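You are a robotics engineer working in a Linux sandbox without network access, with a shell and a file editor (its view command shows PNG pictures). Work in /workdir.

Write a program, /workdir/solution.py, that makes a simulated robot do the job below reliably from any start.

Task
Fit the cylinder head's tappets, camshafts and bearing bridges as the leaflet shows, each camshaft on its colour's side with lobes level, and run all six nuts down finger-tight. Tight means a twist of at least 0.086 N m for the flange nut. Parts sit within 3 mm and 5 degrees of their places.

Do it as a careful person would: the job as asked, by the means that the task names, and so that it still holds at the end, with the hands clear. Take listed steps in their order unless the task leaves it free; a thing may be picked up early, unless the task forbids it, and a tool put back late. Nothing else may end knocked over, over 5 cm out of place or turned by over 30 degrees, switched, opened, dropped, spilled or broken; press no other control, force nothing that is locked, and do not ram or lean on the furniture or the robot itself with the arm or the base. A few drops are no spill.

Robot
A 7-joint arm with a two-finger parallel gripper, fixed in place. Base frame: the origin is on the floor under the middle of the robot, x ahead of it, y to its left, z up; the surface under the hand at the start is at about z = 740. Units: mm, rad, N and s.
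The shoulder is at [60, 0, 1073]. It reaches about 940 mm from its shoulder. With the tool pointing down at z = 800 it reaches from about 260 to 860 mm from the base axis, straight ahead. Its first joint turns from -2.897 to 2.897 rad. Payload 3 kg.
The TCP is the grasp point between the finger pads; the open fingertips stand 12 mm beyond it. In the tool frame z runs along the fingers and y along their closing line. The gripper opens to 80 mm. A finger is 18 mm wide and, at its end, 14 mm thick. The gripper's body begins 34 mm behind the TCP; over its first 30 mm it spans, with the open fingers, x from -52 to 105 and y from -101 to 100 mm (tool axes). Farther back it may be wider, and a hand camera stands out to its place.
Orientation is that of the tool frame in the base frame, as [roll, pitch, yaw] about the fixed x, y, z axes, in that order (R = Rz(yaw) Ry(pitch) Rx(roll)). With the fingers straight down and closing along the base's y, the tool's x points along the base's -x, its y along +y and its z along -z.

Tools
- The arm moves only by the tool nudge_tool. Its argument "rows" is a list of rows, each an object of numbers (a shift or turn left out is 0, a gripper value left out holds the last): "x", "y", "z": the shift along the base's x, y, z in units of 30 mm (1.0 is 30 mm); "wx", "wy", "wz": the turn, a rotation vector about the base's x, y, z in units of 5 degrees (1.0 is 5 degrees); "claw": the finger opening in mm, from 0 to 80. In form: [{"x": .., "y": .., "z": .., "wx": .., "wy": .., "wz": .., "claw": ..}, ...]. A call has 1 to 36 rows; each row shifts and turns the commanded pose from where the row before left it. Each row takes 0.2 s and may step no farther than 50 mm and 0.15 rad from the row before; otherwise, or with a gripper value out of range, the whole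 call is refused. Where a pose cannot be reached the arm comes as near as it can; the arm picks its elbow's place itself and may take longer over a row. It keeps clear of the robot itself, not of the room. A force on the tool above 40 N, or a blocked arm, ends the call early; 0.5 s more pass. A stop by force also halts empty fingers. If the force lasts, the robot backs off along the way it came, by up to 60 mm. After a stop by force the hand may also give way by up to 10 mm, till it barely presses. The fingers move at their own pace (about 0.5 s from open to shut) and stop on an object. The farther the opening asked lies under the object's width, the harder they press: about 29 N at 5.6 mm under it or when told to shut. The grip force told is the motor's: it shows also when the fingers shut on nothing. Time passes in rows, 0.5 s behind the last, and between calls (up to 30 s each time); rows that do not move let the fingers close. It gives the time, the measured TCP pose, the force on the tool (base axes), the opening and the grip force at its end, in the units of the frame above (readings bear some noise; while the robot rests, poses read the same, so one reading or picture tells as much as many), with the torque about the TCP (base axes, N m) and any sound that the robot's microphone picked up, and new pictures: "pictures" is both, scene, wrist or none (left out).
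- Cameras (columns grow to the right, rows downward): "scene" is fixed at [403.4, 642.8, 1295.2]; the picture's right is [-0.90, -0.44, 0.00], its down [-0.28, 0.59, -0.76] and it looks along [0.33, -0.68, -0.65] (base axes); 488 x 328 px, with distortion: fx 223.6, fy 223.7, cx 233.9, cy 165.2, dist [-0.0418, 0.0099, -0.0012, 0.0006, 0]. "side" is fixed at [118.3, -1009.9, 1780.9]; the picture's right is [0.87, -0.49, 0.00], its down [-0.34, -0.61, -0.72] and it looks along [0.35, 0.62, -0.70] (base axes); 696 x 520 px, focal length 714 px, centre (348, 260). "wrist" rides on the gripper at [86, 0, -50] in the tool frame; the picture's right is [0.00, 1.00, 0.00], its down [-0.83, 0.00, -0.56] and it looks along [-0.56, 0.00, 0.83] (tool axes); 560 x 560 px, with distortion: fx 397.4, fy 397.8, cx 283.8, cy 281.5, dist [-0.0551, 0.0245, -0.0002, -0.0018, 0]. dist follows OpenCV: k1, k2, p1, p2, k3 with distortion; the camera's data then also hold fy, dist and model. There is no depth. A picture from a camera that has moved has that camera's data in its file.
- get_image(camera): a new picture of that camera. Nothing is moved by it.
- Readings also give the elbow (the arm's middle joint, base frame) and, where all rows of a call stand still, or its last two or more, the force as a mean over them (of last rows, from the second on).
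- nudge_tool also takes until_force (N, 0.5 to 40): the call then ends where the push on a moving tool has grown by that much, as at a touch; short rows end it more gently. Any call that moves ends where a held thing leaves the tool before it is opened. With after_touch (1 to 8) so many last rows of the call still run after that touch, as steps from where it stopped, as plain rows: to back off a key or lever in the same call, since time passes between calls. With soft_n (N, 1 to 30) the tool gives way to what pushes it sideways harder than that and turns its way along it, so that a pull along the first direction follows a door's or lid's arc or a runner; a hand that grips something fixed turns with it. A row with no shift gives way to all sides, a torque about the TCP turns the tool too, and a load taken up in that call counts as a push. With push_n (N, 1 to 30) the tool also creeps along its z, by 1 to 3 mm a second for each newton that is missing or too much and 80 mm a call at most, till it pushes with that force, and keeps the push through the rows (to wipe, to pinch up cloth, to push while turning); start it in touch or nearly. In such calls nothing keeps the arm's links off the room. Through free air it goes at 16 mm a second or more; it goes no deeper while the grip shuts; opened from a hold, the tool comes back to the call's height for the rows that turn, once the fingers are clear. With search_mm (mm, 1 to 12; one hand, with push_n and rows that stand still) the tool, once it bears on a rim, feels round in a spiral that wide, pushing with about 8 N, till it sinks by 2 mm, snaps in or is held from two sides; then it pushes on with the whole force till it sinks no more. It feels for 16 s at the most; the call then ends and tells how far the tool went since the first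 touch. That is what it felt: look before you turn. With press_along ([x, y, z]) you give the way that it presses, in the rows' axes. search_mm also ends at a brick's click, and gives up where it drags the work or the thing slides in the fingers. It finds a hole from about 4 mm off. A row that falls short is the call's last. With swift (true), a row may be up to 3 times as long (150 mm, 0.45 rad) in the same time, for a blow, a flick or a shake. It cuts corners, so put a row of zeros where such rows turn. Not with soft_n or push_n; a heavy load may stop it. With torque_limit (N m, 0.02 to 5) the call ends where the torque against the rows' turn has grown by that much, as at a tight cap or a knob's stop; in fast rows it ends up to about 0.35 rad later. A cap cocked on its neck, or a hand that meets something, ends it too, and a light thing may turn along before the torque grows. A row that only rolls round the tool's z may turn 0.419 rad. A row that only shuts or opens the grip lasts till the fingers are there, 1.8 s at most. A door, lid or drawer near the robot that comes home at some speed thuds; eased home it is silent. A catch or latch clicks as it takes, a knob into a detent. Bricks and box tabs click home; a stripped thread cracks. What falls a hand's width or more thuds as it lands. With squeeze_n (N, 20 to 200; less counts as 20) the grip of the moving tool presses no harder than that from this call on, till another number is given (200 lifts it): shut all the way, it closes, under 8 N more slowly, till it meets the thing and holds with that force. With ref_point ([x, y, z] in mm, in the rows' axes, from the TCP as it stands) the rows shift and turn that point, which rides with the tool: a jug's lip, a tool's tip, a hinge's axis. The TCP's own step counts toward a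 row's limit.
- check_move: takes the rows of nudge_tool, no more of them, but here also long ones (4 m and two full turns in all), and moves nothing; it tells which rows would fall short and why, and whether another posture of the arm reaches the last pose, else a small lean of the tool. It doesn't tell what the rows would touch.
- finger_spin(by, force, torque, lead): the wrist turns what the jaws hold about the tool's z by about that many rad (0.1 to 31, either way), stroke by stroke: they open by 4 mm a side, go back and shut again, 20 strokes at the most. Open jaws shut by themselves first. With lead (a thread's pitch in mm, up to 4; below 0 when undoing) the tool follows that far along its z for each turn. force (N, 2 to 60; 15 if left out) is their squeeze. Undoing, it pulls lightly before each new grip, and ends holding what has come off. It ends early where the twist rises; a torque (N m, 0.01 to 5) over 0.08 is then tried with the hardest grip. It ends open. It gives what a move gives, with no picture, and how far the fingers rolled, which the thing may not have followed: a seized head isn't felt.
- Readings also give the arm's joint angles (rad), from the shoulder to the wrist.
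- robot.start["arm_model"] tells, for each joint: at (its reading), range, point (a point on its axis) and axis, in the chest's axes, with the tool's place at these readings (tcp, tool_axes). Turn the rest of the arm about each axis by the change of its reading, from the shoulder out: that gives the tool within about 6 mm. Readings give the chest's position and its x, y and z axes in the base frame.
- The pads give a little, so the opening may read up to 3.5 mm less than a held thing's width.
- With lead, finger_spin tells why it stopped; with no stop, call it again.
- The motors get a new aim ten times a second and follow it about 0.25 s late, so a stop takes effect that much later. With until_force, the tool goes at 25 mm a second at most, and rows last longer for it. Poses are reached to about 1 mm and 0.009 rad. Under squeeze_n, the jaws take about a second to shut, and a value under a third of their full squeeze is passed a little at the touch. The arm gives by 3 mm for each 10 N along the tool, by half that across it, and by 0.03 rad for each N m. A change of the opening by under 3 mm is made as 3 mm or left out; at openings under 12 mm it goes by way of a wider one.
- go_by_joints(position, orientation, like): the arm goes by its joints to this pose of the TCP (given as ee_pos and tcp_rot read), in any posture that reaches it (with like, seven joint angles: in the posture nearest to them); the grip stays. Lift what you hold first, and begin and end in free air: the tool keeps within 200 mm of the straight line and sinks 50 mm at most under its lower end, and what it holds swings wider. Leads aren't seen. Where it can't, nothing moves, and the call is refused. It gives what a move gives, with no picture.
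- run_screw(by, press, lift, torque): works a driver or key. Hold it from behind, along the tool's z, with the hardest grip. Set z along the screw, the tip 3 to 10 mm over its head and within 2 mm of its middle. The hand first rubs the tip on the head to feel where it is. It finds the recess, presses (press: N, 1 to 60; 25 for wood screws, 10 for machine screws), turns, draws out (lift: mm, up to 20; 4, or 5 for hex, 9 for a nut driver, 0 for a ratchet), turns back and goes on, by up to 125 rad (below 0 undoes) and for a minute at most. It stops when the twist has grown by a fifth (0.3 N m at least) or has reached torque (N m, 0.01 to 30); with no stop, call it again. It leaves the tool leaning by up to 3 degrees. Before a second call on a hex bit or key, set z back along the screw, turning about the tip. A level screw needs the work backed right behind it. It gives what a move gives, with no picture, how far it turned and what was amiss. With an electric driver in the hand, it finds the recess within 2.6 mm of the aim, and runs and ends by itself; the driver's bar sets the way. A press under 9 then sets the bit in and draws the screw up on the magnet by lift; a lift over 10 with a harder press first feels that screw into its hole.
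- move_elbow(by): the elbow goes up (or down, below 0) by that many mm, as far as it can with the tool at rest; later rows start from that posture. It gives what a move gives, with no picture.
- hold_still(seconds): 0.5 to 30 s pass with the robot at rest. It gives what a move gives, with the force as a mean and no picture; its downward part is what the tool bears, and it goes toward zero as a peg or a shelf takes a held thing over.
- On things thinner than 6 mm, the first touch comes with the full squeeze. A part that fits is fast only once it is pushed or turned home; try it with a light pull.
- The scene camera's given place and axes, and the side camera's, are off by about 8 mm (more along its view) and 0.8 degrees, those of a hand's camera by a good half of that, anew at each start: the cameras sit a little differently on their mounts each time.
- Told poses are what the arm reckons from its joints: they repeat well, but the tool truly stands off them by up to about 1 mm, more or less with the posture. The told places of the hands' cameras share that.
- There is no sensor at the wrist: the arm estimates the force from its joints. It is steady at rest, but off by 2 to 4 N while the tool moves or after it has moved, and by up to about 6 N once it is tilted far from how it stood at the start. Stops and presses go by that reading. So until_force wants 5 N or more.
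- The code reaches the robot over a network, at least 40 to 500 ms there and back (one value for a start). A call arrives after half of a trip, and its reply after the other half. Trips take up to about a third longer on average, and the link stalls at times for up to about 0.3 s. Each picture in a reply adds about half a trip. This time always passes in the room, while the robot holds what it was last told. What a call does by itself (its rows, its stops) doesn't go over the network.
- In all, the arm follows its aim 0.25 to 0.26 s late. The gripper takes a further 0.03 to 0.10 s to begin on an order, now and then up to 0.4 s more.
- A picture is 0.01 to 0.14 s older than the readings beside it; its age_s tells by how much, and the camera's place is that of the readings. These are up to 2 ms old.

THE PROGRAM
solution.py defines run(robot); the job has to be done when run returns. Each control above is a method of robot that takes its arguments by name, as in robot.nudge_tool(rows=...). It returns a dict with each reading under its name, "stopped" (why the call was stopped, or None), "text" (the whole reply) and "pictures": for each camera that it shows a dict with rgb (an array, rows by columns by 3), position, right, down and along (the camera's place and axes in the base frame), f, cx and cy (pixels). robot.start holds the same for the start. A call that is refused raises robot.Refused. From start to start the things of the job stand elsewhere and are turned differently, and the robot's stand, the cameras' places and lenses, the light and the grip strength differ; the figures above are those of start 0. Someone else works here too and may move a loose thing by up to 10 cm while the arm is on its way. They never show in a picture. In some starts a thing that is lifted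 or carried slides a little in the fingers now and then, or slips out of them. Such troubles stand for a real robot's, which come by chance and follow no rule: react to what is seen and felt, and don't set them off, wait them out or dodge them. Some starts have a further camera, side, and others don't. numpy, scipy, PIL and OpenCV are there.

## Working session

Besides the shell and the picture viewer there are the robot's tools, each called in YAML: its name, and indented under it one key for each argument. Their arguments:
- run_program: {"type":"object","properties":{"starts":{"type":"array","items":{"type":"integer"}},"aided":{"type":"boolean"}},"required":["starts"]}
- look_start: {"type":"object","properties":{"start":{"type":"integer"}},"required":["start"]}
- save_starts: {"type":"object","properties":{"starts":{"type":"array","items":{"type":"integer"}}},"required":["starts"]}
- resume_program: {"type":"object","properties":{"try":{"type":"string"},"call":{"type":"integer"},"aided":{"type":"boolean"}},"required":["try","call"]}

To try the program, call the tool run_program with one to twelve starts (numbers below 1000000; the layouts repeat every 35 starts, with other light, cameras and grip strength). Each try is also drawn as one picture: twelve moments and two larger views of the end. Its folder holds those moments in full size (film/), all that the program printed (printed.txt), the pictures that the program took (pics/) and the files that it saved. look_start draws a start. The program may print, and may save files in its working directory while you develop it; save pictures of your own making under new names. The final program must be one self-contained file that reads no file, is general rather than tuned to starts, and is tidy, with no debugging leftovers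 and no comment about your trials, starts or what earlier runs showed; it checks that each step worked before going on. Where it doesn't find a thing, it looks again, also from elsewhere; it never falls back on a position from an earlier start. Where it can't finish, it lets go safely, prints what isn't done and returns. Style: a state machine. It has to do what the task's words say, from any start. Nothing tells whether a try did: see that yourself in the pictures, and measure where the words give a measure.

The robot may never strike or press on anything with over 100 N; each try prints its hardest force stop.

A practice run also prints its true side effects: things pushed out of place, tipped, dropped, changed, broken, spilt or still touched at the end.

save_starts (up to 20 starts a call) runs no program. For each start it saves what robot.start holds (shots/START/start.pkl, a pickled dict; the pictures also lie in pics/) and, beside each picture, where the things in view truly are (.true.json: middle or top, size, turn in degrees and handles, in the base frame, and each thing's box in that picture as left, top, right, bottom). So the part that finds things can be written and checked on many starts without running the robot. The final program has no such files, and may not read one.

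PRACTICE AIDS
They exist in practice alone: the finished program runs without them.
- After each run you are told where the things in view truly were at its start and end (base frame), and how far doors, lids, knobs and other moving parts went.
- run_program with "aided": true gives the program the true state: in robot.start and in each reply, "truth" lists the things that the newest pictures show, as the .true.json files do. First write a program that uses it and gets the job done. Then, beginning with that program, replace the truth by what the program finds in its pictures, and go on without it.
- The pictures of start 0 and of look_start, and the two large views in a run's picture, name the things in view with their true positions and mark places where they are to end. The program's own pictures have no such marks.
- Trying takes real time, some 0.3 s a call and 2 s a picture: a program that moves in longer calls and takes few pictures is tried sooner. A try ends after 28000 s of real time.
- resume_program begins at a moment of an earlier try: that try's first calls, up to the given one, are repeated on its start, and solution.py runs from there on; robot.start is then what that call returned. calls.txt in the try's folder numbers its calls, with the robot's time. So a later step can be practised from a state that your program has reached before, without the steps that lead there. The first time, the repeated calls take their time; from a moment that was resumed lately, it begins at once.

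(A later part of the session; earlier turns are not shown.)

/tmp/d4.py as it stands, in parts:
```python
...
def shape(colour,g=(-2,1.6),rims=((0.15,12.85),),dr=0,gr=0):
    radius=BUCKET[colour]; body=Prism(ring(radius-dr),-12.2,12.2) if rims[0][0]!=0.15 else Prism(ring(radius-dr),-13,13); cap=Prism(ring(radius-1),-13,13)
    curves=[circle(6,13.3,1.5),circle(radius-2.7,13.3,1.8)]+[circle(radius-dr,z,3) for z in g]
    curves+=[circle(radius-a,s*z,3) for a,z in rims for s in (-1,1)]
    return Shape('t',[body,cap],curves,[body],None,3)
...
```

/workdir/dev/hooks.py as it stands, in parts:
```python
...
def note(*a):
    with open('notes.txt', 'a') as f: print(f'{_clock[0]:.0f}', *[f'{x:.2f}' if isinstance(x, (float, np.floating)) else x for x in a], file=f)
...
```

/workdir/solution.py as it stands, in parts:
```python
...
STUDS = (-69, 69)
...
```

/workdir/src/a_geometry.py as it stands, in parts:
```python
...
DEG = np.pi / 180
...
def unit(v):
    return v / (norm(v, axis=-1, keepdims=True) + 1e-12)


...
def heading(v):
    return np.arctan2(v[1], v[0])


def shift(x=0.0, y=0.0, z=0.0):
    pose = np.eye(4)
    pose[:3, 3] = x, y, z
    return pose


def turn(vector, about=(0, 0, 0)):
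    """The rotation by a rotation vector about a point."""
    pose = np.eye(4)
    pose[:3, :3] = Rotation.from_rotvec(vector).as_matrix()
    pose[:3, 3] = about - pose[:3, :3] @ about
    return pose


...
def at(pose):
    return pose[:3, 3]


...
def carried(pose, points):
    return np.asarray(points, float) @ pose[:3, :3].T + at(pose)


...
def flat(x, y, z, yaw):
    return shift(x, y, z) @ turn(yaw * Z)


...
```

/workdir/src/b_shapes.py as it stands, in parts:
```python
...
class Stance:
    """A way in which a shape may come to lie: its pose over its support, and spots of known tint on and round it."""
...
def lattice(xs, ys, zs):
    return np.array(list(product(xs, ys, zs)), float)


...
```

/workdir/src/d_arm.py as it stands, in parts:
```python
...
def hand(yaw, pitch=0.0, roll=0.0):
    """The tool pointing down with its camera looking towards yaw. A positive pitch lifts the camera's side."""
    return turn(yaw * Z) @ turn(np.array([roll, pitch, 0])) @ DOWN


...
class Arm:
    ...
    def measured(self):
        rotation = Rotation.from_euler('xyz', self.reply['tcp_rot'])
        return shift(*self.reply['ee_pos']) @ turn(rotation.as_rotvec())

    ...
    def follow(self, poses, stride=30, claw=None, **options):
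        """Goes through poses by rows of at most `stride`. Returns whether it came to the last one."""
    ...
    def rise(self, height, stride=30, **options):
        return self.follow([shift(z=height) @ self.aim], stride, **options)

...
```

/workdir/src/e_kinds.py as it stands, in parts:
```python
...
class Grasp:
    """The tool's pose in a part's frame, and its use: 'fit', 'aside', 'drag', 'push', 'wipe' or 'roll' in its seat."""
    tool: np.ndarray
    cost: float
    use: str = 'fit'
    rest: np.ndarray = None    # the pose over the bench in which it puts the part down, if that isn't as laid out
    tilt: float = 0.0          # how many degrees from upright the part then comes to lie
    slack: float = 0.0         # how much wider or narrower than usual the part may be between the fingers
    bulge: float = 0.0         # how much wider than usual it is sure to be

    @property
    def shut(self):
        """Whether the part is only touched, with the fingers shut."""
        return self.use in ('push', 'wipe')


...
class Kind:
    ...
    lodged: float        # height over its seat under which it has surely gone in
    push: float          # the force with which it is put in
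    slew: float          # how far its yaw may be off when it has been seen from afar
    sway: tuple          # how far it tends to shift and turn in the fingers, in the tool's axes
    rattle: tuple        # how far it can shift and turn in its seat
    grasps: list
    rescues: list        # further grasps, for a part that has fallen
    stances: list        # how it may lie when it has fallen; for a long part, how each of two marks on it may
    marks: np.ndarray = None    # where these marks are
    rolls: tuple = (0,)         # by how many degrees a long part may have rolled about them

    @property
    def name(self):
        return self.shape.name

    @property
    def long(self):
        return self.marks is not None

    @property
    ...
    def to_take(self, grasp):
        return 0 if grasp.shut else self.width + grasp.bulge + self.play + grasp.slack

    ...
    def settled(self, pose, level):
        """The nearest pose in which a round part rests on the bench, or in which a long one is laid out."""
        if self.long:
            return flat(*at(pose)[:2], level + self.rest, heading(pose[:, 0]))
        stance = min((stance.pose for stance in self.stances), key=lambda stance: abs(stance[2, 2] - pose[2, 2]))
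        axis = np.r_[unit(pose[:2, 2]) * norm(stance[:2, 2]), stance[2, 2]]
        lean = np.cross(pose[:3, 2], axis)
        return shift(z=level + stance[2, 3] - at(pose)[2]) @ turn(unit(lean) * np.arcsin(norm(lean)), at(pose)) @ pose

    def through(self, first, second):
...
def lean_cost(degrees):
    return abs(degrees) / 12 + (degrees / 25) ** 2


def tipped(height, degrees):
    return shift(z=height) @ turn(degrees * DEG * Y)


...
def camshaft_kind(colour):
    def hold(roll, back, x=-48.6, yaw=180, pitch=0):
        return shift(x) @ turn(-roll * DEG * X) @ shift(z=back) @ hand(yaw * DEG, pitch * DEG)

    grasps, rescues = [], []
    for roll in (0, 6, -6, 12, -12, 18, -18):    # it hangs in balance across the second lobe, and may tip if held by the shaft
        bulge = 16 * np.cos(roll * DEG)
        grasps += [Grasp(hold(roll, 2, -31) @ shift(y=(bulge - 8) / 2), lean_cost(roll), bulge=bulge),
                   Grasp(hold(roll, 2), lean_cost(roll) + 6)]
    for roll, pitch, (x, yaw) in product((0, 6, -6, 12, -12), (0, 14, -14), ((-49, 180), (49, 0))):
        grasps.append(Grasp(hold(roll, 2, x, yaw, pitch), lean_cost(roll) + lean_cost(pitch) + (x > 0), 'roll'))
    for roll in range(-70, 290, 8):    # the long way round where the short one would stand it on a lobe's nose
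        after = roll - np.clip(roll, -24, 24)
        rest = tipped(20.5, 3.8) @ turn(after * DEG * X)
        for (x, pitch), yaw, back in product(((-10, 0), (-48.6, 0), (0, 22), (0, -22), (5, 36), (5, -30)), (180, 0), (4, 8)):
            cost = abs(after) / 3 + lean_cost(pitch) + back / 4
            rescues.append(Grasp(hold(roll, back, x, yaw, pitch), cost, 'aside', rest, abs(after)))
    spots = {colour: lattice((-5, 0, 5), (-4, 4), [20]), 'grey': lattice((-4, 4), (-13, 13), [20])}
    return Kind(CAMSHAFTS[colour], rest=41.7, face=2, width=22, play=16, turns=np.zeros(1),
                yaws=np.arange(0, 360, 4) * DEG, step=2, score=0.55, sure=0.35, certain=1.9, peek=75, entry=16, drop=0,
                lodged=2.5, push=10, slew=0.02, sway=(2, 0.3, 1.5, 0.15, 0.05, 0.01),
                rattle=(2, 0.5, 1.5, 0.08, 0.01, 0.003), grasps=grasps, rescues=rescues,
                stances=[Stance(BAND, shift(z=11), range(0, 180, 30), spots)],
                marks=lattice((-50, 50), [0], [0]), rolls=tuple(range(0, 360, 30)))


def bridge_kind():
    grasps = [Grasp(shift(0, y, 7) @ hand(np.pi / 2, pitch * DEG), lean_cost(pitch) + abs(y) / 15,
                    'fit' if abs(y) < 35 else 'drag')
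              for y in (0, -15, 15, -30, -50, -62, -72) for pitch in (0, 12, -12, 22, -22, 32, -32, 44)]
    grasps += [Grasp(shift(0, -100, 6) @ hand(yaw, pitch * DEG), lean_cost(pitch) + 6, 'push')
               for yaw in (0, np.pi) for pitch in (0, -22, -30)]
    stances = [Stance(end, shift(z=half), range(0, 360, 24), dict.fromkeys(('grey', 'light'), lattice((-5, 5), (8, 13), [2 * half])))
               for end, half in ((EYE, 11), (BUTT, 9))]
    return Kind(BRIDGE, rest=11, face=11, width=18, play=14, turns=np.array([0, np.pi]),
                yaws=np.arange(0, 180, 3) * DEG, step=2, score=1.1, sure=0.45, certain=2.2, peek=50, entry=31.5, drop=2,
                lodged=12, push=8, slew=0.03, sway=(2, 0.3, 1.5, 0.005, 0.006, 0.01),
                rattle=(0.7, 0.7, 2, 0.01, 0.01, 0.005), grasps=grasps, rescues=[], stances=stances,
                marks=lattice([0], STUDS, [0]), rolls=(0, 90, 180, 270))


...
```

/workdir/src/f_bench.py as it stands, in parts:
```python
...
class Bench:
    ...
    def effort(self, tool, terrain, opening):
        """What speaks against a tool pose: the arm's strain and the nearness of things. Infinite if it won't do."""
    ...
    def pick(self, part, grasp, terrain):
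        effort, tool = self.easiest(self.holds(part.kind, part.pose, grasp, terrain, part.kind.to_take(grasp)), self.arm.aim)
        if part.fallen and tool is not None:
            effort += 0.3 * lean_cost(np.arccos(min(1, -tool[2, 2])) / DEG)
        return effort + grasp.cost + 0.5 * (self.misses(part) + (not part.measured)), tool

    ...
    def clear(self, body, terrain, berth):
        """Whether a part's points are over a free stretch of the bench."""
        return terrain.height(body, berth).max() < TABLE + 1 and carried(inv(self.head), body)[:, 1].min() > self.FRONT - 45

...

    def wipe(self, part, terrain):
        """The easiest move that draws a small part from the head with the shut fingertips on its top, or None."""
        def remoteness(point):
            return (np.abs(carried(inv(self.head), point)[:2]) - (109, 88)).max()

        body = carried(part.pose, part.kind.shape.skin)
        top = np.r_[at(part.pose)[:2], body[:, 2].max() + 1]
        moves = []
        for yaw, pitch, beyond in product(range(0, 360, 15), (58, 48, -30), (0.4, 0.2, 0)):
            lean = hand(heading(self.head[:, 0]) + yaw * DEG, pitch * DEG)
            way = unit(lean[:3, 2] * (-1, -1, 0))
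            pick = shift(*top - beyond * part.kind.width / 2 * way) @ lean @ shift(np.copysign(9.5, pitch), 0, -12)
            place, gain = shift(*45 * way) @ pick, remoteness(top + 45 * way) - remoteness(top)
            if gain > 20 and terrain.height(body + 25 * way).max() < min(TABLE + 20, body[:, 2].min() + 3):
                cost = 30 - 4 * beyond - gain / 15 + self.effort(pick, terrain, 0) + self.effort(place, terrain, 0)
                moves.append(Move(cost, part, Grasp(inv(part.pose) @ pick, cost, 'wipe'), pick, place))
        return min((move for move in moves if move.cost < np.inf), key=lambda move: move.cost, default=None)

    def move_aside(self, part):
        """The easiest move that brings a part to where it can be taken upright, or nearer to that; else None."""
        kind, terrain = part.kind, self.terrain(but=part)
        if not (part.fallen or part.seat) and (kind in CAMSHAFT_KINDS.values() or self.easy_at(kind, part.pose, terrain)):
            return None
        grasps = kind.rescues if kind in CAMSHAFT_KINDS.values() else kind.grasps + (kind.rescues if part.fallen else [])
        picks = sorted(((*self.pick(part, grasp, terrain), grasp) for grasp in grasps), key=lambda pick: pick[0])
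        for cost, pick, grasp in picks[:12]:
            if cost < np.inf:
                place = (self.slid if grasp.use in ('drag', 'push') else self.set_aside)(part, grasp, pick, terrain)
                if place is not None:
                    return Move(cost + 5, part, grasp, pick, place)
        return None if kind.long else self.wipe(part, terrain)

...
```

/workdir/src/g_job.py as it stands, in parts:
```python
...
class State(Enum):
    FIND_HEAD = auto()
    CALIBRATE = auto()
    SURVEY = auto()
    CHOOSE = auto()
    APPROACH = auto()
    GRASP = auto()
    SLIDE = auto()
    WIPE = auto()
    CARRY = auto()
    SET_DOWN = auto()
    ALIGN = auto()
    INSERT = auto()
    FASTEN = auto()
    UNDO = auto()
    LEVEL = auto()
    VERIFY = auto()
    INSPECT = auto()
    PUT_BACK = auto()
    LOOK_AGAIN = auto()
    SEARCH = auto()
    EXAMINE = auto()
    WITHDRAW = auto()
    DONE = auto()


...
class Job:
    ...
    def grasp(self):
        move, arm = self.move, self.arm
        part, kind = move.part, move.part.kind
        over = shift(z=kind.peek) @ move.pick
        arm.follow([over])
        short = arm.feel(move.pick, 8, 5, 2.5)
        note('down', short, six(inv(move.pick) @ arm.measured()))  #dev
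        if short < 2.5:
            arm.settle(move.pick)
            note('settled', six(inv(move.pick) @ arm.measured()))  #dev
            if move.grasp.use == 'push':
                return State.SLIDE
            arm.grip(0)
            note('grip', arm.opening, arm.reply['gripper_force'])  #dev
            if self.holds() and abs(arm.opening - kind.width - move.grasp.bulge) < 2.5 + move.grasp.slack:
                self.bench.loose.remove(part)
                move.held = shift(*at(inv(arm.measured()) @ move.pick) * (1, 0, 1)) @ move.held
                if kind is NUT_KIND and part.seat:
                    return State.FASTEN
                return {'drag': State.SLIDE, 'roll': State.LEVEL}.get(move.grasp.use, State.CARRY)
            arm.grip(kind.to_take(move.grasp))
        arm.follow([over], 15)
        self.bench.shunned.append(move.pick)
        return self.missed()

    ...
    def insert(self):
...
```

```bash
cd /workdir && cat src/c_vision.py
```

```text
# ---------------------------------------------------------------- vision

MOUNT = frame((86.3, 0, -50.8), Y, (-0.827, 0, -0.5622), (-0.5622, 0, 0.827))
MOUNT_PLAY, HEAD_PLAY = (5, 5, 5, 0.01, 0.01, 0.01), (8, 8, 2, 0, 0, 0.05)
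CLOSING_IN = (5, 4, 3, 3, 2, 2)    # how far from a shape's edges, in pixels, those of the picture are sought


class View:
    """One picture with its camera; for the hand's camera also the tool's pose and the fingers."""

    def __init__(self, picture, opening=None, correction=np.eye(4)):
        self.rgb = picture['rgb']
        self.tones = cv2.GaussianBlur(np.sqrt(self.rgb.astype(np.float32) + 8) * 16, (0, 0), 0.6)
        self.focal = np.array([picture['f'], picture.get('fy', picture['f'])])
        self.centre = np.array([picture['cx'], picture['cy']])
        self.lens = np.array(picture.get('dist', [0] * 5), float)
        self.told = frame(picture['position'], picture['right'], picture['down'], picture['along'])
        self.camera = self.told @ correction
        self.tool = self.told @ inv(MOUNT)
        self.opening = opening  #dev
        self.fingers = self.silhouette(corners_of(hand_shape(opening)[0], self.tool) if opening is not None else ())

    def project(self, points):
        """Pixels of points, and whether they lie in the picture."""
        local = (points - at(self.camera)) @ self.camera[:3, :3]
        x, y = (np.clip(local[..., i] / np.maximum(local[..., 2], 1), -1.5, 1.5) for i in (0, 1))
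        k1, k2, p1, p2, k3 = self.lens
        r = x * x + y * y
        gain = 1 + r * (k1 + r * (k2 + r * k3))
        pixels = np.stack([x * gain + 2 * p1 * x * y + p2 * (r + 2 * x * x),
                           y * gain + 2 * p2 * x * y + p1 * (r + 2 * y * y)], -1) * self.focal + self.centre
        size = np.array(self.rgb.shape[1::-1])
        return pixels, (local[..., 2] > 10) & np.all((pixels > 3) & (pixels < size - 4), -1)

    def silhouette(self, bodies):
        """A mask of the pixels that show convex bodies, which are given by their corners."""
        mask = np.zeros(self.rgb.shape[:2], np.uint8)
        for corners in bodies:
            outline = cv2.convexHull(self.project(corners)[0].astype(np.int32))
            cv2.fillConvexPoly(mask, outline, 1)
            cv2.polylines(mask, [outline], True, 1, 7)
        return mask

    def blinded(self, pixels, blinds=()):
        """Which pixels show the fingers, or one of the convex bodies `blinds`."""
        return self.sample(self.fingers | self.silhouette(blinds) if blinds else self.fingers, pixels) > 0

    def shows(self, points, covers=()):
        """Which points are in the picture, and hidden neither by the fingers nor by (shape, pose) covers."""
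        pixels, shown = self.project(points)
        shown &= ~self.blinded(pixels)
        for shape, pose in covers:
            if shown.any():
                back = inv(pose)
                shown[shown] = ~shape.hides(carried(back, points[shown]), carried(back, at(self.camera)), 0.3)
        return shown

    @staticmethod
    def sample(image, pixels):
        where = [pixels[..., 1], pixels[..., 0]]
        if image.ndim == 2:
            return ndimage.map_coordinates(image, where, order=0, mode='nearest')
        return np.stack([ndimage.map_coordinates(image[..., i], where, order=1, mode='nearest') for i in range(3)], -1)

    def edge_offsets(self, pixels, normals, reach):
        """Along each normal, the offset in pixels of the likeliest edge within reach, and its contrast."""
        steps = np.arange(-reach - 1, reach + 1.01, 0.5)
        profile = self.sample(self.tones, pixels[:, None] + steps[None, :, None] * normals[:, None])
        slope = norm(profile[:, 2:] - profile[:, :-2], axis=2) / np.sqrt(3)
        peak = (slope[:, 1:-1] >= slope[:, :-2]) & (slope[:, 1:-1] > slope[:, 2:])
        merit = peak * slope[:, 1:-1] * np.exp(-(steps[2:-2] / reach) ** 2)
        best, rows = merit.argmax(1) + 1, np.arange(len(pixels))
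        before, top, after = (slope[rows, best + i] for i in (-1, 0, 1))
        offsets = steps[best + 1] + 0.25 * (before - after) / np.minimum(before - 2 * top + after, -1e-6)
        return offsets, np.where(merit.max(1) > 0, top, 0)


def measure_edges(shape, pose, view, reach, covers):
    """Compares a shape's edges with a picture: points, pixels per mm across them, offsets and contrasts."""
    edges = traced_in(pose, shape.edges(carried(inv(pose), at(view.camera))))
    edges = edges[view.shows(edges[:, 0], covers)]
    points = edges[:, 0]
    pixels = view.project(points)[0]
    jacobian = np.stack([view.project(points + 0.05 * axis)[0] - pixels for axis in (X, Y, Z)], -1) / 0.05
    tangents = unit(np.einsum('nij,nj->ni', jacobian, edges[:, 1]))
    normals = np.c_[-tangents[:, 1], tangents[:, 0]]
    offsets, contrasts = view.edge_offsets(pixels, normals, reach)
    return points, np.einsum('ni,nij->nj', normals, jacobian), offsets, contrasts


def weights_of(offsets, contrasts, reach):
    return (contrasts > 4) * np.minimum(contrasts / 16, 1) / (1 + (offsets / max(0.4, reach / 4)) ** 2)


def twist_rows(points, gradients, pose):
    """How the edge offsets change with a shift and a turn in the axes of a pose."""
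    moments = np.cross(points - at(pose), gradients)
    return np.c_[gradients @ pose[:3, :3], moments @ pose[:3, :3]]


def twisted(twist):
    return shift(*twist[:3]) @ turn(twist[3:])


def fit(shape, pose, views, freedom, reaches, covers=(), pivot=None):
    """Moves a shape onto its edges in the pictures. Returns its pose and the share of its edges that are found.

    `freedom` gives how far each of the three shifts and three turns may be expected to go (0 holds it),
    in the frame `pivot`, which is the shape's own by default.
    """
    freedom, gone = np.asarray(freedom, float), np.zeros(6)
    pivot = pose if pivot is None else pivot
    riding = inv(pivot) @ pose
    found = np.zeros(0)
    for reach in reaches:
        points, gradients, offsets, contrasts = (np.concatenate(column) for column in zip(
            *(measure_edges(shape, pivot @ riding, view, reach, covers) for view in views)))
        rows = twist_rows(points, gradients, pivot) * freedom
        weighted = rows.T * weights_of(offsets, contrasts, reach)
        step = np.linalg.solve(weighted @ rows + 2 * np.eye(6), weighted @ offsets - 2 * gone)
        gone += step
        pivot = pivot @ twisted(step * freedom)
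        slack = 0.5 + 0.15 * norm(gradients, axis=1)
        found = (np.abs(offsets - rows @ step) < slack) * np.clip(contrasts / 4 - 0.7, 0, 1)
    return pivot @ riding, found.sum() / max(len(found), 0.25 * len(shape.curves))


def twists(x=(0,), y=(0,), z=(0,), roll=(0,), pitch=(0,), yaw=(0,)):
    """All combinations of some shifts and of some turns, which are given in degrees."""
    return np.array(list(product(x, y, z, roll, pitch, yaw))) * [1, 1, 1, DEG, DEG, DEG]


def best_fit(shape, pose, views, freedom, starts, covers=(), pivot=None, reluctance=0.004):
    """The best of the fits that begin at a pose displaced by each of the twists `starts`, in the frame `pivot`.

    Each mm of displacement counts against a fit as much as the share `reluctance` of its edges.
    """
    pivot = pose if pivot is None else pivot

    def tried(start, reaches):
        found, quality = fit(shape, start, views, freedom, reaches, covers, start @ inv(pose) @ pivot)
        change = inv(pivot) @ found @ inv(pose) @ pivot
        return quality - reluctance * norm(at(change)) - 0.15 * norm(turn_of(change)[:2]), found, quality

    rough = sorted((tried(pivot @ twisted(start) @ inv(pivot) @ pose, (7, 5, 3)) for start in starts), key=lambda r: -r[0])
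    return max((tried(found, CLOSING_IN) for _, found, _ in rough[:4]), key=lambda r: r[0])[1:]


def reconcile(head, views):
    """Finds the head in each picture by itself. Then shifts it and the camera's mount so that the pictures agree."""
    marks = lifted(oblong(-80, 80, -60, 60), 10)
    yaws = heading(head[:, 0]) + np.arange(-8, 9, 2) * DEG
    sightings = []
    for view in views:
        pose = Plan([view], at(head), 200, 2).seek(HEAD, shift(z=DECK), yaws, 1)[0][1]
        pose = fit(HEAD, pose, [view], (4, 4, 6, 0.01, 0.01, 0.02), (6, 6, 5, 4, 3, 3, 2))[0]
        sightings.append(view.project(carried(pose, marks))[0])

    def misfit(values):
        mount, moved = (values * np.r_[MOUNT_PLAY, HEAD_PLAY]).reshape(2, 6)
        for view in views:
            view.camera = view.told @ twisted(mount)
        shown = [view.project(carried(head @ twisted(moved), marks))[0] for view in views]
        return np.r_[np.ravel(shown) - np.ravel(sightings), 0.5 * values]

    values = optimize.least_squares(misfit, np.zeros(12), loss='soft_l1').x
    misfit(values)
    return head @ twisted(values[6:] * HEAD_PLAY)


def calibrate(head, marks, views, reaches):
    """Refines the head's pose and the way that the hand camera truly sits on its mount.

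    `marks` are (shape, pose) of round things on the bench that serve as further landmarks.
    """
    correction = inv(views[0].told) @ views[0].camera
    poses = [head] + [pose for _, pose in marks]
    freedom = np.r_[MOUNT_PLAY, HEAD_PLAY, np.tile([3, 3, 0.3, 0, 0, 0], len(marks))]
    for reach in reaches:
        matrix, vector = np.eye(len(freedom)), np.zeros(len(freedom))
        vector[:6] = -np.r_[at(correction), turn_of(correction)] / freedom[:6]
        for view in views:
            for i, shape in enumerate([HEAD] + [shape for shape, _ in marks]):
                covers = [(HEAD, poses[0])] if i else []
                points, gradients, offsets, contrasts = measure_edges(shape, poses[i], view, reach, covers)
                rows = np.zeros((len(points), len(freedom)))
                rows[:, :6] = -twist_rows(points, gradients, view.camera)
                rows[:, 6 * i + 6:6 * i + 12] = twist_rows(points, gradients, poses[i])
                rows *= freedom
                weighted = rows.T * weights_of(offsets, contrasts, reach)
                matrix += weighted @ rows
                vector += weighted @ offsets
        steps = (np.linalg.solve(matrix, vector) * freedom).reshape(-1, 6)
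        correction = correction @ twisted(steps[0])
        poses = [pose @ twisted(step) for pose, step in zip(poses, steps[1:])]
        for view in views:
            view.camera = view.told @ correction
    return poses[0], correction


def tints(rgb, ground):
    """How far colours are blue, red, grey, wooden and dark against the ground's brightness, from 0 to 1."""
    r, g, b = np.moveaxis(rgb.astype(np.float32) + 6, -1, 0)
    return {'blue': np.clip(((b - r) / (b + r) - 0.08) / 0.15, 0, 1),
            'red': np.clip(((r - g) / (r + g) - 0.7 * np.abs(g - b) / (g + b) - 0.08) / 0.15, 0, 1),
            'grey': np.clip((0.28 - (r - b) / (r + b)) / 0.12, 0, 1),
            'wood': np.clip(((r - b) / (r + b) - 0.12) / 0.1, 0, 1),
            'dark': np.clip((0.75 - g / (ground + 6)) / 0.3, 0, 1),
            'light': np.clip((g / (ground + 6) - 0.35) / 0.3, 0, 1)}


class Plan:
    """The pictures laid onto a level plane: a grid of edge directions and tints in which shapes are sought."""

    def __init__(self, views, centre, half, step, blinds=()):
        self.step, self.z = step, centre[2]
        self.origin = np.array(centre[:2]) - half
        self.eye = np.mean([at(view.camera) for view in views], 0)
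        run = np.arange(0, 2 * half, step)
        self.points = np.stack(np.broadcast_arrays(
            self.origin[0] + run[:, None], self.origin[1] + run[None, :], self.z), -1)
        self.seen, self.layers = np.zeros(self.points.shape[:2]), {}
        for view in views:
            self.add(view, blinds)
        self.layers = {name: layer / np.maximum(self.seen, 1) for name, layer in self.layers.items()}

    def add(self, view, blinds):
        pixels, shown = view.project(self.points)
        shown &= ~view.blinded(pixels, blinds)
        if shown.sum() < 50:
            return
        pixels = pixels.astype(np.float32)
        spread = np.median(norm(np.diff(pixels, axis=0), axis=-1)[shown[1:]])
        rgb, tones = (cv2.remap(cv2.GaussianBlur(image, (0, 0), 0.3 + 0.35 * spread), pixels, None, cv2.INTER_LINEAR)
                      for image in (view.rgb, view.tones))
        slope = np.gradient(tones, axis=0) + 1j * np.gradient(tones, axis=1)
        energy = ndimage.gaussian_filter((np.abs(slope) ** 2).mean(-1), 0.7)
        floor = 6 + 4 * np.median(energy[shown])
        ground = ndimage.grey_closing(ndimage.uniform_filter(rgb[..., 1].astype(np.float32), 3), int(36 / self.step))
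        layers = tints(rgb, ground)
        layers['edge'] = ndimage.gaussian_filter((slope ** 2).mean(-1), 0.7) / (energy + floor)
        for name, layer in layers.items():
            self.layers[name] = self.layers.get(name, 0) + layer * shown
        self.seen += shown

    def covers(self, point, radius):
        """Whether the pictures show all the plane round a point."""
        cells = np.rint((point[:2] + ring(radius, corners=8) - self.origin) / self.step).astype(int)
        return bool(np.all((cells >= 0) & (cells < len(self.seen))) and self.seen[tuple(cells.T)].all())

    def match(self, shape, pose, sight):
        """How well a shape, posed relative to the plane and seen along `sight`, matches at each cell."""
        size = int((shape.radius + 12) * 1.5 / self.step)

        def stamp(points, values):
            cells = np.rint((points - points[:, 2:] * sight / sight[2])[:, :2] / self.step).astype(int)
            kernel = np.zeros((2 * size + 1,) * 2, type(values.flat[0]))
            np.add.at(kernel, tuple(np.clip(size - cells, 0, 2 * size).T), values / len(values))
            return kernel

        eye = carried(inv(pose), 1e4 * sight)
        edges = traced_in(pose, shape.edges(eye))
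        tangents = edges[:, 1] - edges[:, 1, 2:] * sight / sight[2]
        kernel = stamp(edges[:, 0], -np.exp(-2j * heading(tangents.T)))
        score = signal.fftconvolve(self.layers['edge'], kernel, 'same').real
        for tint, spots in shape.spots.items():
            spots = np.concatenate(spots)
            spots = carried(pose, spots[~shape.hides(spots, eye)])
            if len(spots):
                kernel = stamp(spots, np.full(len(spots), 0.7 / len(shape.spots)))
                score = score + signal.fftconvolve(self.layers[tint], kernel, 'same')
        return score

    def match_at(self, stance, yaw, places):
        """How well a shape in a stance matches at places off the plane. The plan has to be of one picture."""
        def behind(layer, points):
            x, y, z = (origins[:, i, None] + points[:, i].astype(np.float32) for i in range(3))
            scale = np.float32((self.z - self.eye[2]) / self.step) / np.minimum(z, -1)
            rows, columns = (np.clip(run * scale + np.float32(start), 0, len(self.seen) - 1).astype(np.int32)
                             for run, start in zip((x, y), (self.eye[:2] - self.origin) / self.step + 0.5))
            return self.layers[layer][rows, columns]

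        origins, sight = (places - self.eye).astype(np.float32), self.eye - places.mean(0)
        pose = turn(yaw * Z) @ stance.pose
        edges = traced_in(pose, stance.shape.edges(carried(inv(pose), sight)))
        tangents = edges[:, 1] - edges[:, 1, 2:] * sight / sight[2]
        lines = (behind('edge', edges[:, 0]) @ -np.exp(-2j * heading(tangents.T))).real / max(1, len(edges))
        return lines + np.prod([behind(tint, carried(turn(yaw * Z), spots)).mean(1) for tint, spots in stance.spots.items()], 0)

    def seek(self, shape, rest, yaws, count, sight=Z):
        """The best matching poses of a shape with their scores. `rest` is its pose over the origin."""
        if not self.layers:
            return []
        scores = np.array([self.match(shape, flat(0, 0, -self.z, yaw) @ rest, sight).astype(np.float32) for yaw in yaws])
        best = scores.max(0)
        peaks = np.argwhere(best == ndimage.maximum_filter(best, int(14 / self.step)))
        peaks = peaks[np.argsort(-best[tuple(peaks.T)])[:count]]
        return [(best[i, j], flat(*self.points[i, j, :2], 0, yaws[scores[:, i, j].argmax()]) @ rest) for i, j in peaks]


def sweep(stances, places, views, step, covers):
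    """Tries small shapes in each of their stances and yaws at many places. Yields the best (score, pose) pairs of each."""
    tiles = np.unique(places // 100, axis=0, return_inverse=True)[1].ravel()
    batches, seen = [], np.zeros(len(places))
    for view in views:
        shown = view.shows(places + 12 * Z, covers)
        if shown.any():
            middle = places[shown].mean(0)
            plan = Plan([view], middle, 40 + min(400, 1.3 * np.abs(places[shown] - middle).max()), step)
            batches += [(plan, shown & (tiles == tile)) for tile in np.unique(tiles[shown]) if plan.layers]
            seen += shown
    for stance in stances:
        for yaw in np.array(stance.yaws) * DEG:
            scores = np.zeros(len(places))
            for plan, chosen in batches:
                scores[chosen] += plan.match_at(stance, yaw, places[chosen]) / (seen[chosen] + 0.3)
            for _ in range(5):
                place, score = places[scores.argmax()], scores.max()
                scores[norm(places - place, axis=1) < 14] = 0
                if score > 0.3:
                    yield score, flat(*place, yaw) @ stance.pose


def other_things(views, head):
    """The leaflet and whatever else stands behind the head, as solids in the head's frame: where no wood shows."""
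    grid = np.moveaxis(np.mgrid[-750:750:6, 120:520:6], 0, -1).astype(float)
    points = carried(head, np.concatenate([grid, np.full_like(grid[..., :1], -98)], -1))
    warmths = []
    for view in views:
        r, g, b = np.moveaxis(cv2.GaussianBlur(view.rgb, (0, 0), 1.5).astype(np.float32) + 3, -1, 0)
        warmths.append((r - b) / (r + b) * (r < 1.7 * g))
    wood = np.percentile(warmths, 70)
    seen, bare = np.zeros((2,) + grid.shape[:2], bool)
    for view, warmth in zip(views, warmths):
        pixels, shown = view.project(points)
        shown &= ~view.blinded(pixels, [carried(head, HEAD_BULK)])
        wooden = cv2.morphologyEx((warmth > 0.75 * wood).astype(np.uint8), cv2.MORPH_OPEN, np.ones((13, 13)))
        bare |= shown & (view.sample(wooden, pixels) > 0)
        seen |= shown
    labels, count = ndimage.label(ndimage.binary_opening(seen & ~bare, np.ones((9, 9))))
    solids = []
    for mask in (labels == label for label in range(1, count + 1)):
        front = np.array([grid[i, mask[i].argmax()] for i in np.flatnonzero(mask.any(1))])
        if np.ptp(front[:, 0]) < 250 or np.median(front[:, 1]) > 380:
            solids.append(Prism(hull(grid[mask]), -100, 40))
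            continue
        gap = len(front) // 3
        slope = np.median((front[gap:, 1] - front[:-gap, 1]) / (front[gap:, 0] - front[:-gap, 0]))
        foot = flat(0, np.median(front[:, 1] - slope * front[:, 0]) - 9, -100, np.arctan(slope))
        along = carried(inv(foot), lifted(front, -100))
        along = along[np.abs(along[:, 1]) < 30, 0]
        solids += [Prism(oblong(along.min() - 8, along.max() + 8, height * np.tan(30 * DEG), 260), 0, height + 18, foot)
                   for height in range(0, 270, 18)]
    return solids
```

```bash
cd /workdir && cat dev/mk_resume.py; echo ------; cat dev/x_res.py | cut -c1-250; echo ------; cat build.py; ls dev; cat dev/x_drop2.py; ./n 027_start430 1230 1300 220 | head -30
```

```text
"""mk_resume.py RUN t tag LAST [extra python]: builds solution.py so that it goes on from the logged state; prints the call."""
from replay import *
import base64, subprocess
run,t,tag,last=sys.argv[1:5]; t=float(t)
E=entries(run); e=next(e for e in E if e['tag']==tag and e['t']>=t-0.6)
r=pickle.load(open(f"shots/{int(run.split('start')[1])%35}/start.pkl",'rb'))
st={k:e[k] for k in('head','filled','racks','loose','kind','items','spot')}
st['others']=others_of(run); st['correction']=inv(e['told'])@e['camera']
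class Q: start=r
st['shoulder']=Arm(Q).shoulder
blob=base64.b64encode(pickle.dumps(st)).decode()
open('dev/x_res.py','w').write(f'''
import base64
def run(robot):
    watch(robot)
    st = pickle.loads(base64.b64decode("{blob}")); K = {{k.name: k for k in KINDS}}
    robot.start.update({{'chest position': st['shoulder'], 'arm_model': {{'point': [[0, 0, 0]]}}, 'chest axes': np.eye(3)}})
    job = Job(robot); job.correction = st['correction']
    b = job.bench = Bench(job.arm, st['head']); b.others = st['others']; b.racks = {{K[n]: p for n, p in st['racks'].items()}}
    b.loose = [Part(K[n], p, sc, fallen=f) for n, p, sc, f in st['loose']]
    for seat, f in zip(b.seats, st['filled']): seat.filled = f
    if {tag=='examine'} and st['items']: b.adopt(Part(K[st['kind']], st['items'][0][1], 3, 0.7, fallen=True))
    job.find_head = lambda: State.CHOOSE
    {sys.argv[5] if len(sys.argv)>5 else 'pass'}
    job.run()
''')
subprocess.run(['python3','build.py',last,'dev/x_res.py'])
calls=[l.split() for l in open(f'runs/{run}/calls.txt')]
print([c for c in calls if float(c[1])<=e['t']+0.5][-2:])
------

import base64
def run(robot):
    watch(robot)
    st = pickle.loads(base64.b64decode("gASV9BgAAAAAAAB9lCiMBGhlYWSUjBZudW1weS5fY29yZS5tdWx0aWFycmF5lIwMX3JlY29uc3RydWN0lJOUjAVudW1weZSMB25kYXJyYXmUk5RLAIWUQwFilIeUUpQoSwFLBEsEhpRoBYwFZHR5cGWUk5SMAmY4lImIh5RSlChLA4wBPJROTk5K/////0r/////SwB0lGKJQ4C5JE
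    robot.start.update({'chest position': st['shoulder'], 'arm_model': {'point': [[0, 0, 0]]}, 'chest axes': np.eye(3)})
    job = Job(robot); job.correction = st['correction']
    b = job.bench = Bench(job.arm, st['head']); b.others = st['others']; b.racks = {K[n]: p for n, p in st['racks'].items()}
    b.loose = [Part(K[n], p, sc, fallen=f) for n, p, sc, f in st['loose']]
    for seat, f in zip(b.seats, st['filled']): seat.filled = f
    if True and st['items']: b.adopt(Part(K[st['kind']], st['items'][0][1], 3, 0.7, fallen=True))
    job.find_head = lambda: State.CHOOSE
    pass
    job.run()
------
import sys, glob, re
dev = len(sys.argv) > 1
text = ''.join(open(f).read().rstrip('\n') + '\n\n\n' for f in sorted(glob.glob('/workdir/src/[a-y]_*.py'))).rstrip('\n') + '\n'
if dev:
    text += open('/workdir/dev/hooks.py').read() + f'LAST_STEP = {sys.argv[1]}\n' + ''.join(open(f).read() for f in sys.argv[2:])
else:
    text = ''.join(l for l in text.splitlines(True) if not l.rstrip().endswith('#dev'))
compile(text, 'solution.py', 'exec')
open('/workdir/solution.py', 'w').write(text)
print(len(text.splitlines()), 'lines')
base0.py
collect.py
core.py
ed.py
fithead.py
fitnut.py
fitparts.py
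handview.py
heads0.pkl
hooks.py
lay.pkl
log67.pkl
logs.py
mk_resume.py
mont.py
ortho.py
par13.pkl
replay.py
t_bias.py
t_boss.py
t_cal.py
t_cal2.py
t_cr.py
t_det.py
t_det2.py
t_foc.py
t_hand.py
t_head.py
t_ins.py
t_lay.py
t_leaf.py
t_ledge.py
t_lens.py
t_lobe.py
t_lv.py
t_map.py
t_mv.py
t_nv.py
t_plan.py
t_rim.py
t_roll.py
t_sp.py
t_st.py
t_str.py
t_stuck.py
t_sw.py
t_vp.py
t_x.py
t_z.py
tr.py
tri.py
v.py
vis0.py
x_cam.py
x_drop.py
x_drop2.py
x_esc.py
x_near.py
x_res.py

DROP = {'tappet': 0.6, 'camshaft': 0.8, 'bridge': 0.8, 'nut': 0.7}
class Dropper(Job):
    def __init__(self, robot):
        super().__init__(robot); self.rng = np.random.default_rng(int(abs(robot.start['ee_pos'][1]) * 10) + SEED); self.done = set()
    def carry(self):
        move, arm, kind = self.move, self.arm, self.move.part.kind
        key = (kind.name, self.bench.wanted(kind))
        if not move.seat or key in self.done: return super().carry()
        self.done.add(key)
        if self.rng.uniform() > DROP[kind.name.split()[-1]]: return super().carry()
        arm.rise(kind.peek - 15, 10)
        if not self.holds(): return self.lost()
        goal = shift(z=kind.entry + 7) @ move.goal @ inv(move.held)
        points = np.r_[hand_points(round(arm.opening)), carried(move.held, kind.shape.skin)]
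        way = arm.route(goal, self.bench.terrain(), points)
        rows = arm.rows(arm.aim, way, 30, 0.145)
        n = int(self.rng.uniform(0.0, 0.8) ** 2 * len(rows))
        rows = rows[:n + 3]; rows[n]['claw'] = kind.width + 12.0
        for i in range(0, len(rows), 36): arm.reply = self.robot.nudge_tool(rows=rows[i:i + 36])
        arm.aim = arm.measured()
        note('DROP', kind.name)
        return self.lost()
    def fasten(self):
        if QUICK:
            self.arm.spin(by=7, force=20, torque=TORQUE, lead=THREAD); self.arm.rise(40, 15); return self.fitted()
        return super().fasten()
    def choose(self):
        s = super().choose()
        if s is State.WITHDRAW:
            note('GIVEUP', [(x.kind.name, x.failures) for x in self.bench.next_seats()], self.setbacks, self.searches)
            for seat in self.bench.next_seats(): seat.filled = True
            self.searches = self.setbacks = 0
            return State.CHOOSE
        return s
def run(robot):
    watch(robot)
    Dropper(robot).run()
SEED, QUICK = 0, True
1248 examined q0.20 s1.21 [-242.3 60.9 -88.3] t2
1248 # 70 examine
1248 # 71 examine
1248 # 72 examine
1269 examined q0.30 s1.60 [-100. 0.3 42.4] t1 | q0.16 s1.43 [-81.7 24.5 29.2] t11 | q0.17 s1.42 [-13.8 59.4 26.4] t24 | q0.19 s1.39 [-99.8 1.3 59.2] t1 | q0.13 s1.37 [-67.5 27.8 31.4] t11 | q0.14 s1.36 [-0.1 57.5 32.9] t
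1269 # 73 examine
1269 # 74 examine
1269 # 75 examine
1295 examined q0.22 s1.55 [-0.7 45. 37.5] t32 | q0.25 s1.49 [-101.3 0.3 45.9] t1 | q0.19 s1.48 [-19. 18.7 12.2] t8 | q0.21 s1.42 [-101.3 0.3 30. ] t0 | q0.17 s1.41 [-53.1 29.8 51.5] t18 | q0.15 s1.40 [-7.3 25.7 13.6] t7
1295 # 76 examine
1295 # 77 examine
1295 # 78 examine
```

```bash
cd /workdir && mkdir -p old/src_027 && cp src/* old/src_027/ && python3 - <<'E'
import sys; sys.path.insert(0,'dev'); from ed import sub
sub('e_kinds.py', """its use: 'fit', 'aside', 'drag', 'push', 'wipe' or 'roll' in its seat.""", """its use: 'fit', 'aside', 'drag', 'push', 'wipe', 'tip' or 'roll'.""")
sub('e_kinds.py', """    marks: np.ndarray = None    # where these marks are
    rolls: tuple = (0,)         # by how many degrees a long part may have rolled about them
""", """    marks: np.ndarray = None    # where these marks are
    rolls: tuple = (0,)         # by how many degrees a long part may have rolled about them
    lies: list = None           # the poses over the bench in which a long part rests
""")
sub('e_kinds.py', '''        """The nearest pose in which a round part rests on the bench, or in which a long one is laid out."""
        if self.long:
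            return flat(*at(pose)[:2], level + self.rest, heading(pose[:, 0]))
        stance = min((stance.pose for stance in self.stances), key=lambda stance: abs(stance[2, 2] - pose[2, 2]))
        axis = np.r_[unit(pose[:2, 2]) * norm(stance[:2, 2]), stance[2, 2]]
        lean = np.cross(pose[:3, 2], axis)
        return shift(z=level + stance[2, 3] - at(pose)[2]) @ turn(unit(lean) * np.arcsin(norm(lean)), at(pose)) @ pose
''', '''        """The nearest pose in which the part rests on the bench."""
        lies = self.lies or [stance.pose @ turn(-heading(pose[2]) * Z + heading(stance.pose[2]) * Z) for stance in self.stances]
        lie = max(lies, key=lambda lie: lie[2, :3] @ pose[2, :3])
        lean = np.cross(pose[:3, :3] @ lie[2, :3], Z)
        return shift(z=level + lie[2, 3] - at(pose)[2]) @ turn(unit(lean) * np.arcsin(norm(lean)), at(pose)) @ pose
''')
sub('e_kinds.py', """stance.pose @ turn(-heading(pose[2]) * Z + heading(stance.pose[2]) * Z) for""", """stance.pose @ turn((heading(stance.pose[2]) - heading(pose[2])) * Z) for""")
sub('e_kinds.py', """rolls=tuple(range(0, 360, 30)))""", """rolls=tuple(range(0, 360, 30)), lies=[shift(z=41.7)])""")
sub('e_kinds.py', """    stances = [Stance(end, shift(z=half)""", """    lies = [tipped(11, 0), tipped(9, 90), tipped(11, 180), tipped(9, 270)]
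    rescues = []
    for (lie, tilt), yaw in product(((lies[1], 90), (lies[2], 180)), (np.pi / 2, -np.pi / 2)):
        top, bulge = 2 * lie[2, 3], 22 - 2 * lie[2, 3]
        for pitch in (0, 12, -12, 22, -22):
            tool = shift(-4, 0, top - 5) @ hand(yaw, pitch * DEG) @ shift(np.sign(pitch) * 5, 0, -12)
            rescues.append(Grasp(inv(lie) @ tool, lean_cost(pitch), 'tip', tilt=tilt - 90, bulge=bulge))
        for y, pitch in product((0, -15, 15, -30, 30), (0, 12, -12, 22, -22, 32, -32, 44)):
            tool = shift(0, y, top - 2) @ hand(yaw, pitch * DEG)
            rescues.append(Grasp(inv(lie) @ tool, lean_cost(pitch) + abs(y) / 15 + 8, 'aside', lie, tilt, bulge=bulge))
    stances = [Stance(end, shift(z=half)""")
sub('e_kinds.py', """rescues=[], stances=stances,
                marks=lattice([0], STUDS, [0]), rolls=(0, 90, 180, 270))""", """rescues=rescues, stances=stances,
                marks=lattice([0], STUDS, [0]), rolls=(0, 90, 180, 270), lies=lies)""")
sub('f_bench.py', '''    def wipe(self, part, terrain):''', '''    def toppled(self, part, grasp, pick, terrain):
        """The tool's pose that has tipped a lying bridge over by its near edge, or None if there is no room for that."""
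        ahead = unit((at(pick) - at(part.pose)) @ pick[:3, 1] * pick[:3, 1] * (1, 1, 0))
        place, body = shift(*40 * ahead + 13 * Z) @ pick, carried(part.pose, part.kind.shape.skin)
        free = self.clear(np.r_[body, body + 26 * ahead], terrain, 2)
        return place if free and self.effort(place, terrain, part.kind.to_take(grasp)) < np.inf else None

    def wipe(self, part, terrain):''')
sub('f_bench.py', '''                place = (self.slid if grasp.use in ('drag', 'push') else self.set_aside)(part, grasp, pick, terrain)
''', '''                ending = {'drag': self.slid, 'push': self.slid, 'tip': self.toppled}.get(grasp.use, self.set_aside)
                place = ending(part, grasp, pick, terrain)
''')
sub('g_job.py', """    WIPE = auto()
""", """    WIPE = auto()
    TIP = auto()
""")
sub('g_job.py', """            if move.grasp.use == 'push':
                return State.SLIDE
""", """            if move.grasp.use in ('push', 'tip'):
                return State.SLIDE if move.grasp.shut else State.TIP
""")
sub('g_job.py', """    def carry(self):
""", '''    def tip(self):
        """Rubs up the near face of a lying bridge with one pad, so that it falls over forwards."""
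        move, arm, part = self.move, self.arm, self.move.part
        way = at(move.place) - at(move.pick)
        ahead = unit(way * (1, 1, 0))
        arc = [shift(*way * (on, on, up)) @ arm.aim for on, up in ((0.15, 0), (0.3, 0.4), (0.5, 0.75), (0.75, 1), (1, 1))]
        arm.follow(arc, 3, until_force=12)
        note('tipped', at(arm.measured()) - at(move.pick), arm.reply['stopped'])  #dev
        arm.rise(part.kind.peek, 15)
        self.setbacks += 1
        self.bench.loose.remove(part)
        part.pose = shift(*35 * ahead) @ turn(90 * DEG * np.cross(Z, ahead), at(part.pose)) @ part.pose
        self.leads = [part]
        return State.EXAMINE

    def carry(self):
''')
E
./n 027_start430 1180 1250 200 | cut -c1-200 | tail -12; cat dev/t_mv.py; cat dev/replay.py | head -40
```

```text
1181 # 65 search
1181 # 66 search
1181 have bridge 1 
1181 leads q0.36 s1.92 [2. 17. 42.] t7 | q0.26 s1.85 [-242. 62. -90.] t1 | q0.23 s1.66 [0. 6. 48.] t0 | q0.24 s1.64 [-24. -13. 69.] t11 | q0.19 s1.53 [-19. 8. 68.] t14 | q0.14 s1.51 [-110. 65. -32.] t
1223 examined q0.40 s1.60 [1.3 17.6 41.9] t7 | q0.28 s1.56 [-100.4 0.1 38.7] t1 | q0.20 s1.46 [-75. 41.5 32. ] t14 | q0.19 s1.38 [-100.2 -0.7 58.4] t1 | q0.14 s1.36 [8.3 60.6 46. ] t40 | q0.14 s1.32 [
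1223 # 67 examine
1223 # 68 examine
1223 # 69 examine
1248 examined q0.20 s1.21 [-242.3 60.9 -88.3] t2
1248 # 70 examine
1248 # 71 examine
1248 # 72 examine
from replay import *
# t_mv.py run:t ... : what the planner does with the part examined then
for spec in sys.argv[1:]:
    run,t=spec.split(':'); b,G,kind=state_at('013_start'+run if '_' not in run else run,float(t))
    part=Part(kind,G[0]['items'][0][1],3,0.7,fallen=True); b.adopt(part); t0=time.time()
    m=b.move_for([part],b.next_seats())
    print(spec,kind.name,hp(b,part.pose),f'{time.time()-t0:.0f}s',end=' ')
    if m: print(m.grasp.use,f'c{m.cost:.1f}',(np.array(attitude(m.pick))/DEG).round(),'->','seat' if m.seat else hp(b,m.goal))
    else:
        terrain=b.terrain(but=part); grasps=kind.grasps+kind.rescues
        picks=[b.pick(part,g,terrain)[0] for g in grasps]
        print('NONE; feasible picks',sum(c<np.inf for c in picks),'of',len(picks),'slope',np.round(np.arcsin(part.pose[2,0])/DEG), 'stretch',b.arm.stretch(shift(*at(part.pose))@hand(0)).round())
from logs import *
class R: pass
def bench_of(run, idx, filled):
    E=entries(run); e=E[idx]; s=int(run.split('start')[1])%35
    r=R(); r.start=pickle.load(open(f'shots/{s}/start.pkl','rb')); arm=Arm(r)
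    b=Bench(arm,e['head']); b.others=[x for x in E if 'others' in x][-1]['others']
    K={k.name:k for k in KINDS}
    b.loose=[Part(K[n],p,1.4) for n,p in e['items']]
    for st in b.seats: st.filled=filled(st)
    return b,E
K={k.name:k for k in KINDS}
def state_at(run, t, tag='examine'):
    """bench as logged with the first group of views of a tag at or after time t"""
    E=entries(run); i=next(i for i,e in enumerate(E) if e['tag']==tag and e['t']>=t-0.6); e=E[i]
    group=[x for x in E[i:i+9] if x['tag']==tag and x['t']==e['t']]
    s=int(run.split('start')[1])%35
    r=R(); r.start=pickle.load(open(f'shots/{s}/start.pkl','rb')); arm=Arm(r); arm.aim=e['aim']
    b=Bench(arm,e['head']); b.others=others_of(run)
    b.loose=[Part(K[n],p,sc,fallen=f) for n,p,sc,f in e['loose']]; b.racks={K[n]:p for n,p in e['racks'].items()}
    for st,f in zip(b.seats,e['filled']): st.filled=f
    return b,group,K[e['kind']]
def hp(b,pose): return f"{at(inv(b.head)@pose).round()} t{np.arccos(np.clip(pose[2,2],-1,1))/DEG:.0f}"
def others_of(run):
    import glob
    for d in sorted(glob.glob('runs/*_'+run.split('_')[1]), key=lambda d: (d[5:] != run, d[5:] > run, -int(d[5:8]))):
        try: return [x for x in entries(d[5:]) if 'others' in x][0]['others']
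        except (IndexError, FileNotFoundError): pass
```

```bash
cd /workdir && python3 dev/mk_resume.py 027_start430 1248 examine 5 "job.leads = [b.loose.pop()]; job.step = 5; job.find_head = lambda: State.EXAMINE"
```

```text
2150 lines
[['612', '1248.4', 's', 'nudge_tool'], ['613', '1248.5', 's', 'get_image']]
```

resume_program:
  try: "027_start430"
  call: 613

```text
start 430: the program ran to its end; ended at 1664 s after 197 calls; force stops 1, the hardest at 49 N; side effects: none; picture: runs/028_start430/film.png
truly, at the start (base frame, mm): blue inlet camshaft middle [797.0, 132.0, 781.0], turned -45.0 degrees; wide bucket tappet middle [491.0, 686.0, 753.0], turned -47.0 degrees; wide bucket tappet middle [441.0, 495.0, 753.0], turned -44.0 degrees; wide bucket tappet middle [543.0, 725.0, 753.0], turned -37.0 degrees; wide bucket tappet middle [585.0, 592.0, 753.0], turned -56.0 degrees; red exhaust camshaft middle [850.0, 184.0, 781.0], turned -45.0 degrees; narrow bucket tappet middle [443.0, 632.0, 753.0], turned -35.0 degrees; narrow bucket tappet middle [524.0, 476.0, 753.0], turned -54.0 degrees; narrow bucket tappet middle [376.0, 621.0, 753.0], turned -66.0 degrees; narrow bucket tappet middle [552.0, 520.0, 753.0], turned -76.0 degrees; bearing bridge middle [299.0, 514.0, 751.0], turned -44.0 degrees; bearing bridge middle [323.0, 447.0, 751.0], turned -46.0 degrees; bearing bridge middle [442.0, 378.0, 751.0], turned -58.0 degrees; flange nut middle [664.0, 46.0, 746.0], turned -14.0 degrees; flange nut middle [714.0, -20.0, 746.0], turned -47.0 degrees; flange nut middle [803.0, -45.0, 746.0], turned -61.0 degrees
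truly, at the end (base frame, mm): blue inlet camshaft middle [639.0, 372.0, 864.0], turned -45.0 degrees; wide bucket tappet middle [669.0, 342.0, 835.0], turned 39.0 degrees; wide bucket tappet middle [598.0, 413.0, 835.0], turned -119.0 degrees; wide bucket tappet middle [696.0, 315.0, 835.0], turned -111.0 degrees; wide bucket tappet middle [625.0, 386.0, 835.0], turned -118.0 degrees; red exhaust camshaft middle [593.0, 305.0, 870.0], turned -45.0 degrees; narrow bucket tappet middle [568.0, 329.0, 835.0], turned -66.0 degrees; narrow bucket tappet middle [613.0, 286.0, 835.0], turned -96.0 degrees; narrow bucket tappet middle [542.0, 356.0, 835.0], turned 180.0 degrees; bearing bridge middle [619.0, 336.0, 879.0], turned -45.0 degrees; bearing bridge middle [384.0, 431.0, 751.0], turned -48.0 degrees; bearing bridge middle [611.0, 624.0, 749.0], turned -142.0 degrees; flange nut middle [664.0, 46.0, 746.0], turned -14.0 degrees; flange nut middle [714.0, -20.0, 746.0], turned -47.0 degrees; flange nut middle [803.0, -45.0, 746.0], turned -61.0 degrees; flange nut middle [633.0, 141.0, 746.0], turned -44.0 degrees
Not done: the bridge at [-100.    0.] mm from the middle of the head.
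Not done: the nut at [  0. -69.] mm from the middle of the head.
Not done: the nut at [ 0. 69.] mm from the middle of the head.
Not done: the nut at [-100.  -69.] mm from the middle of the head.
Not done: the nut at [-100.   69.] mm from the middle of the head.
Not done: the nut at [100. -69.] mm from the middle of the head.
Not done: the nut at [100.  69.] mm from the middle of the head.
```

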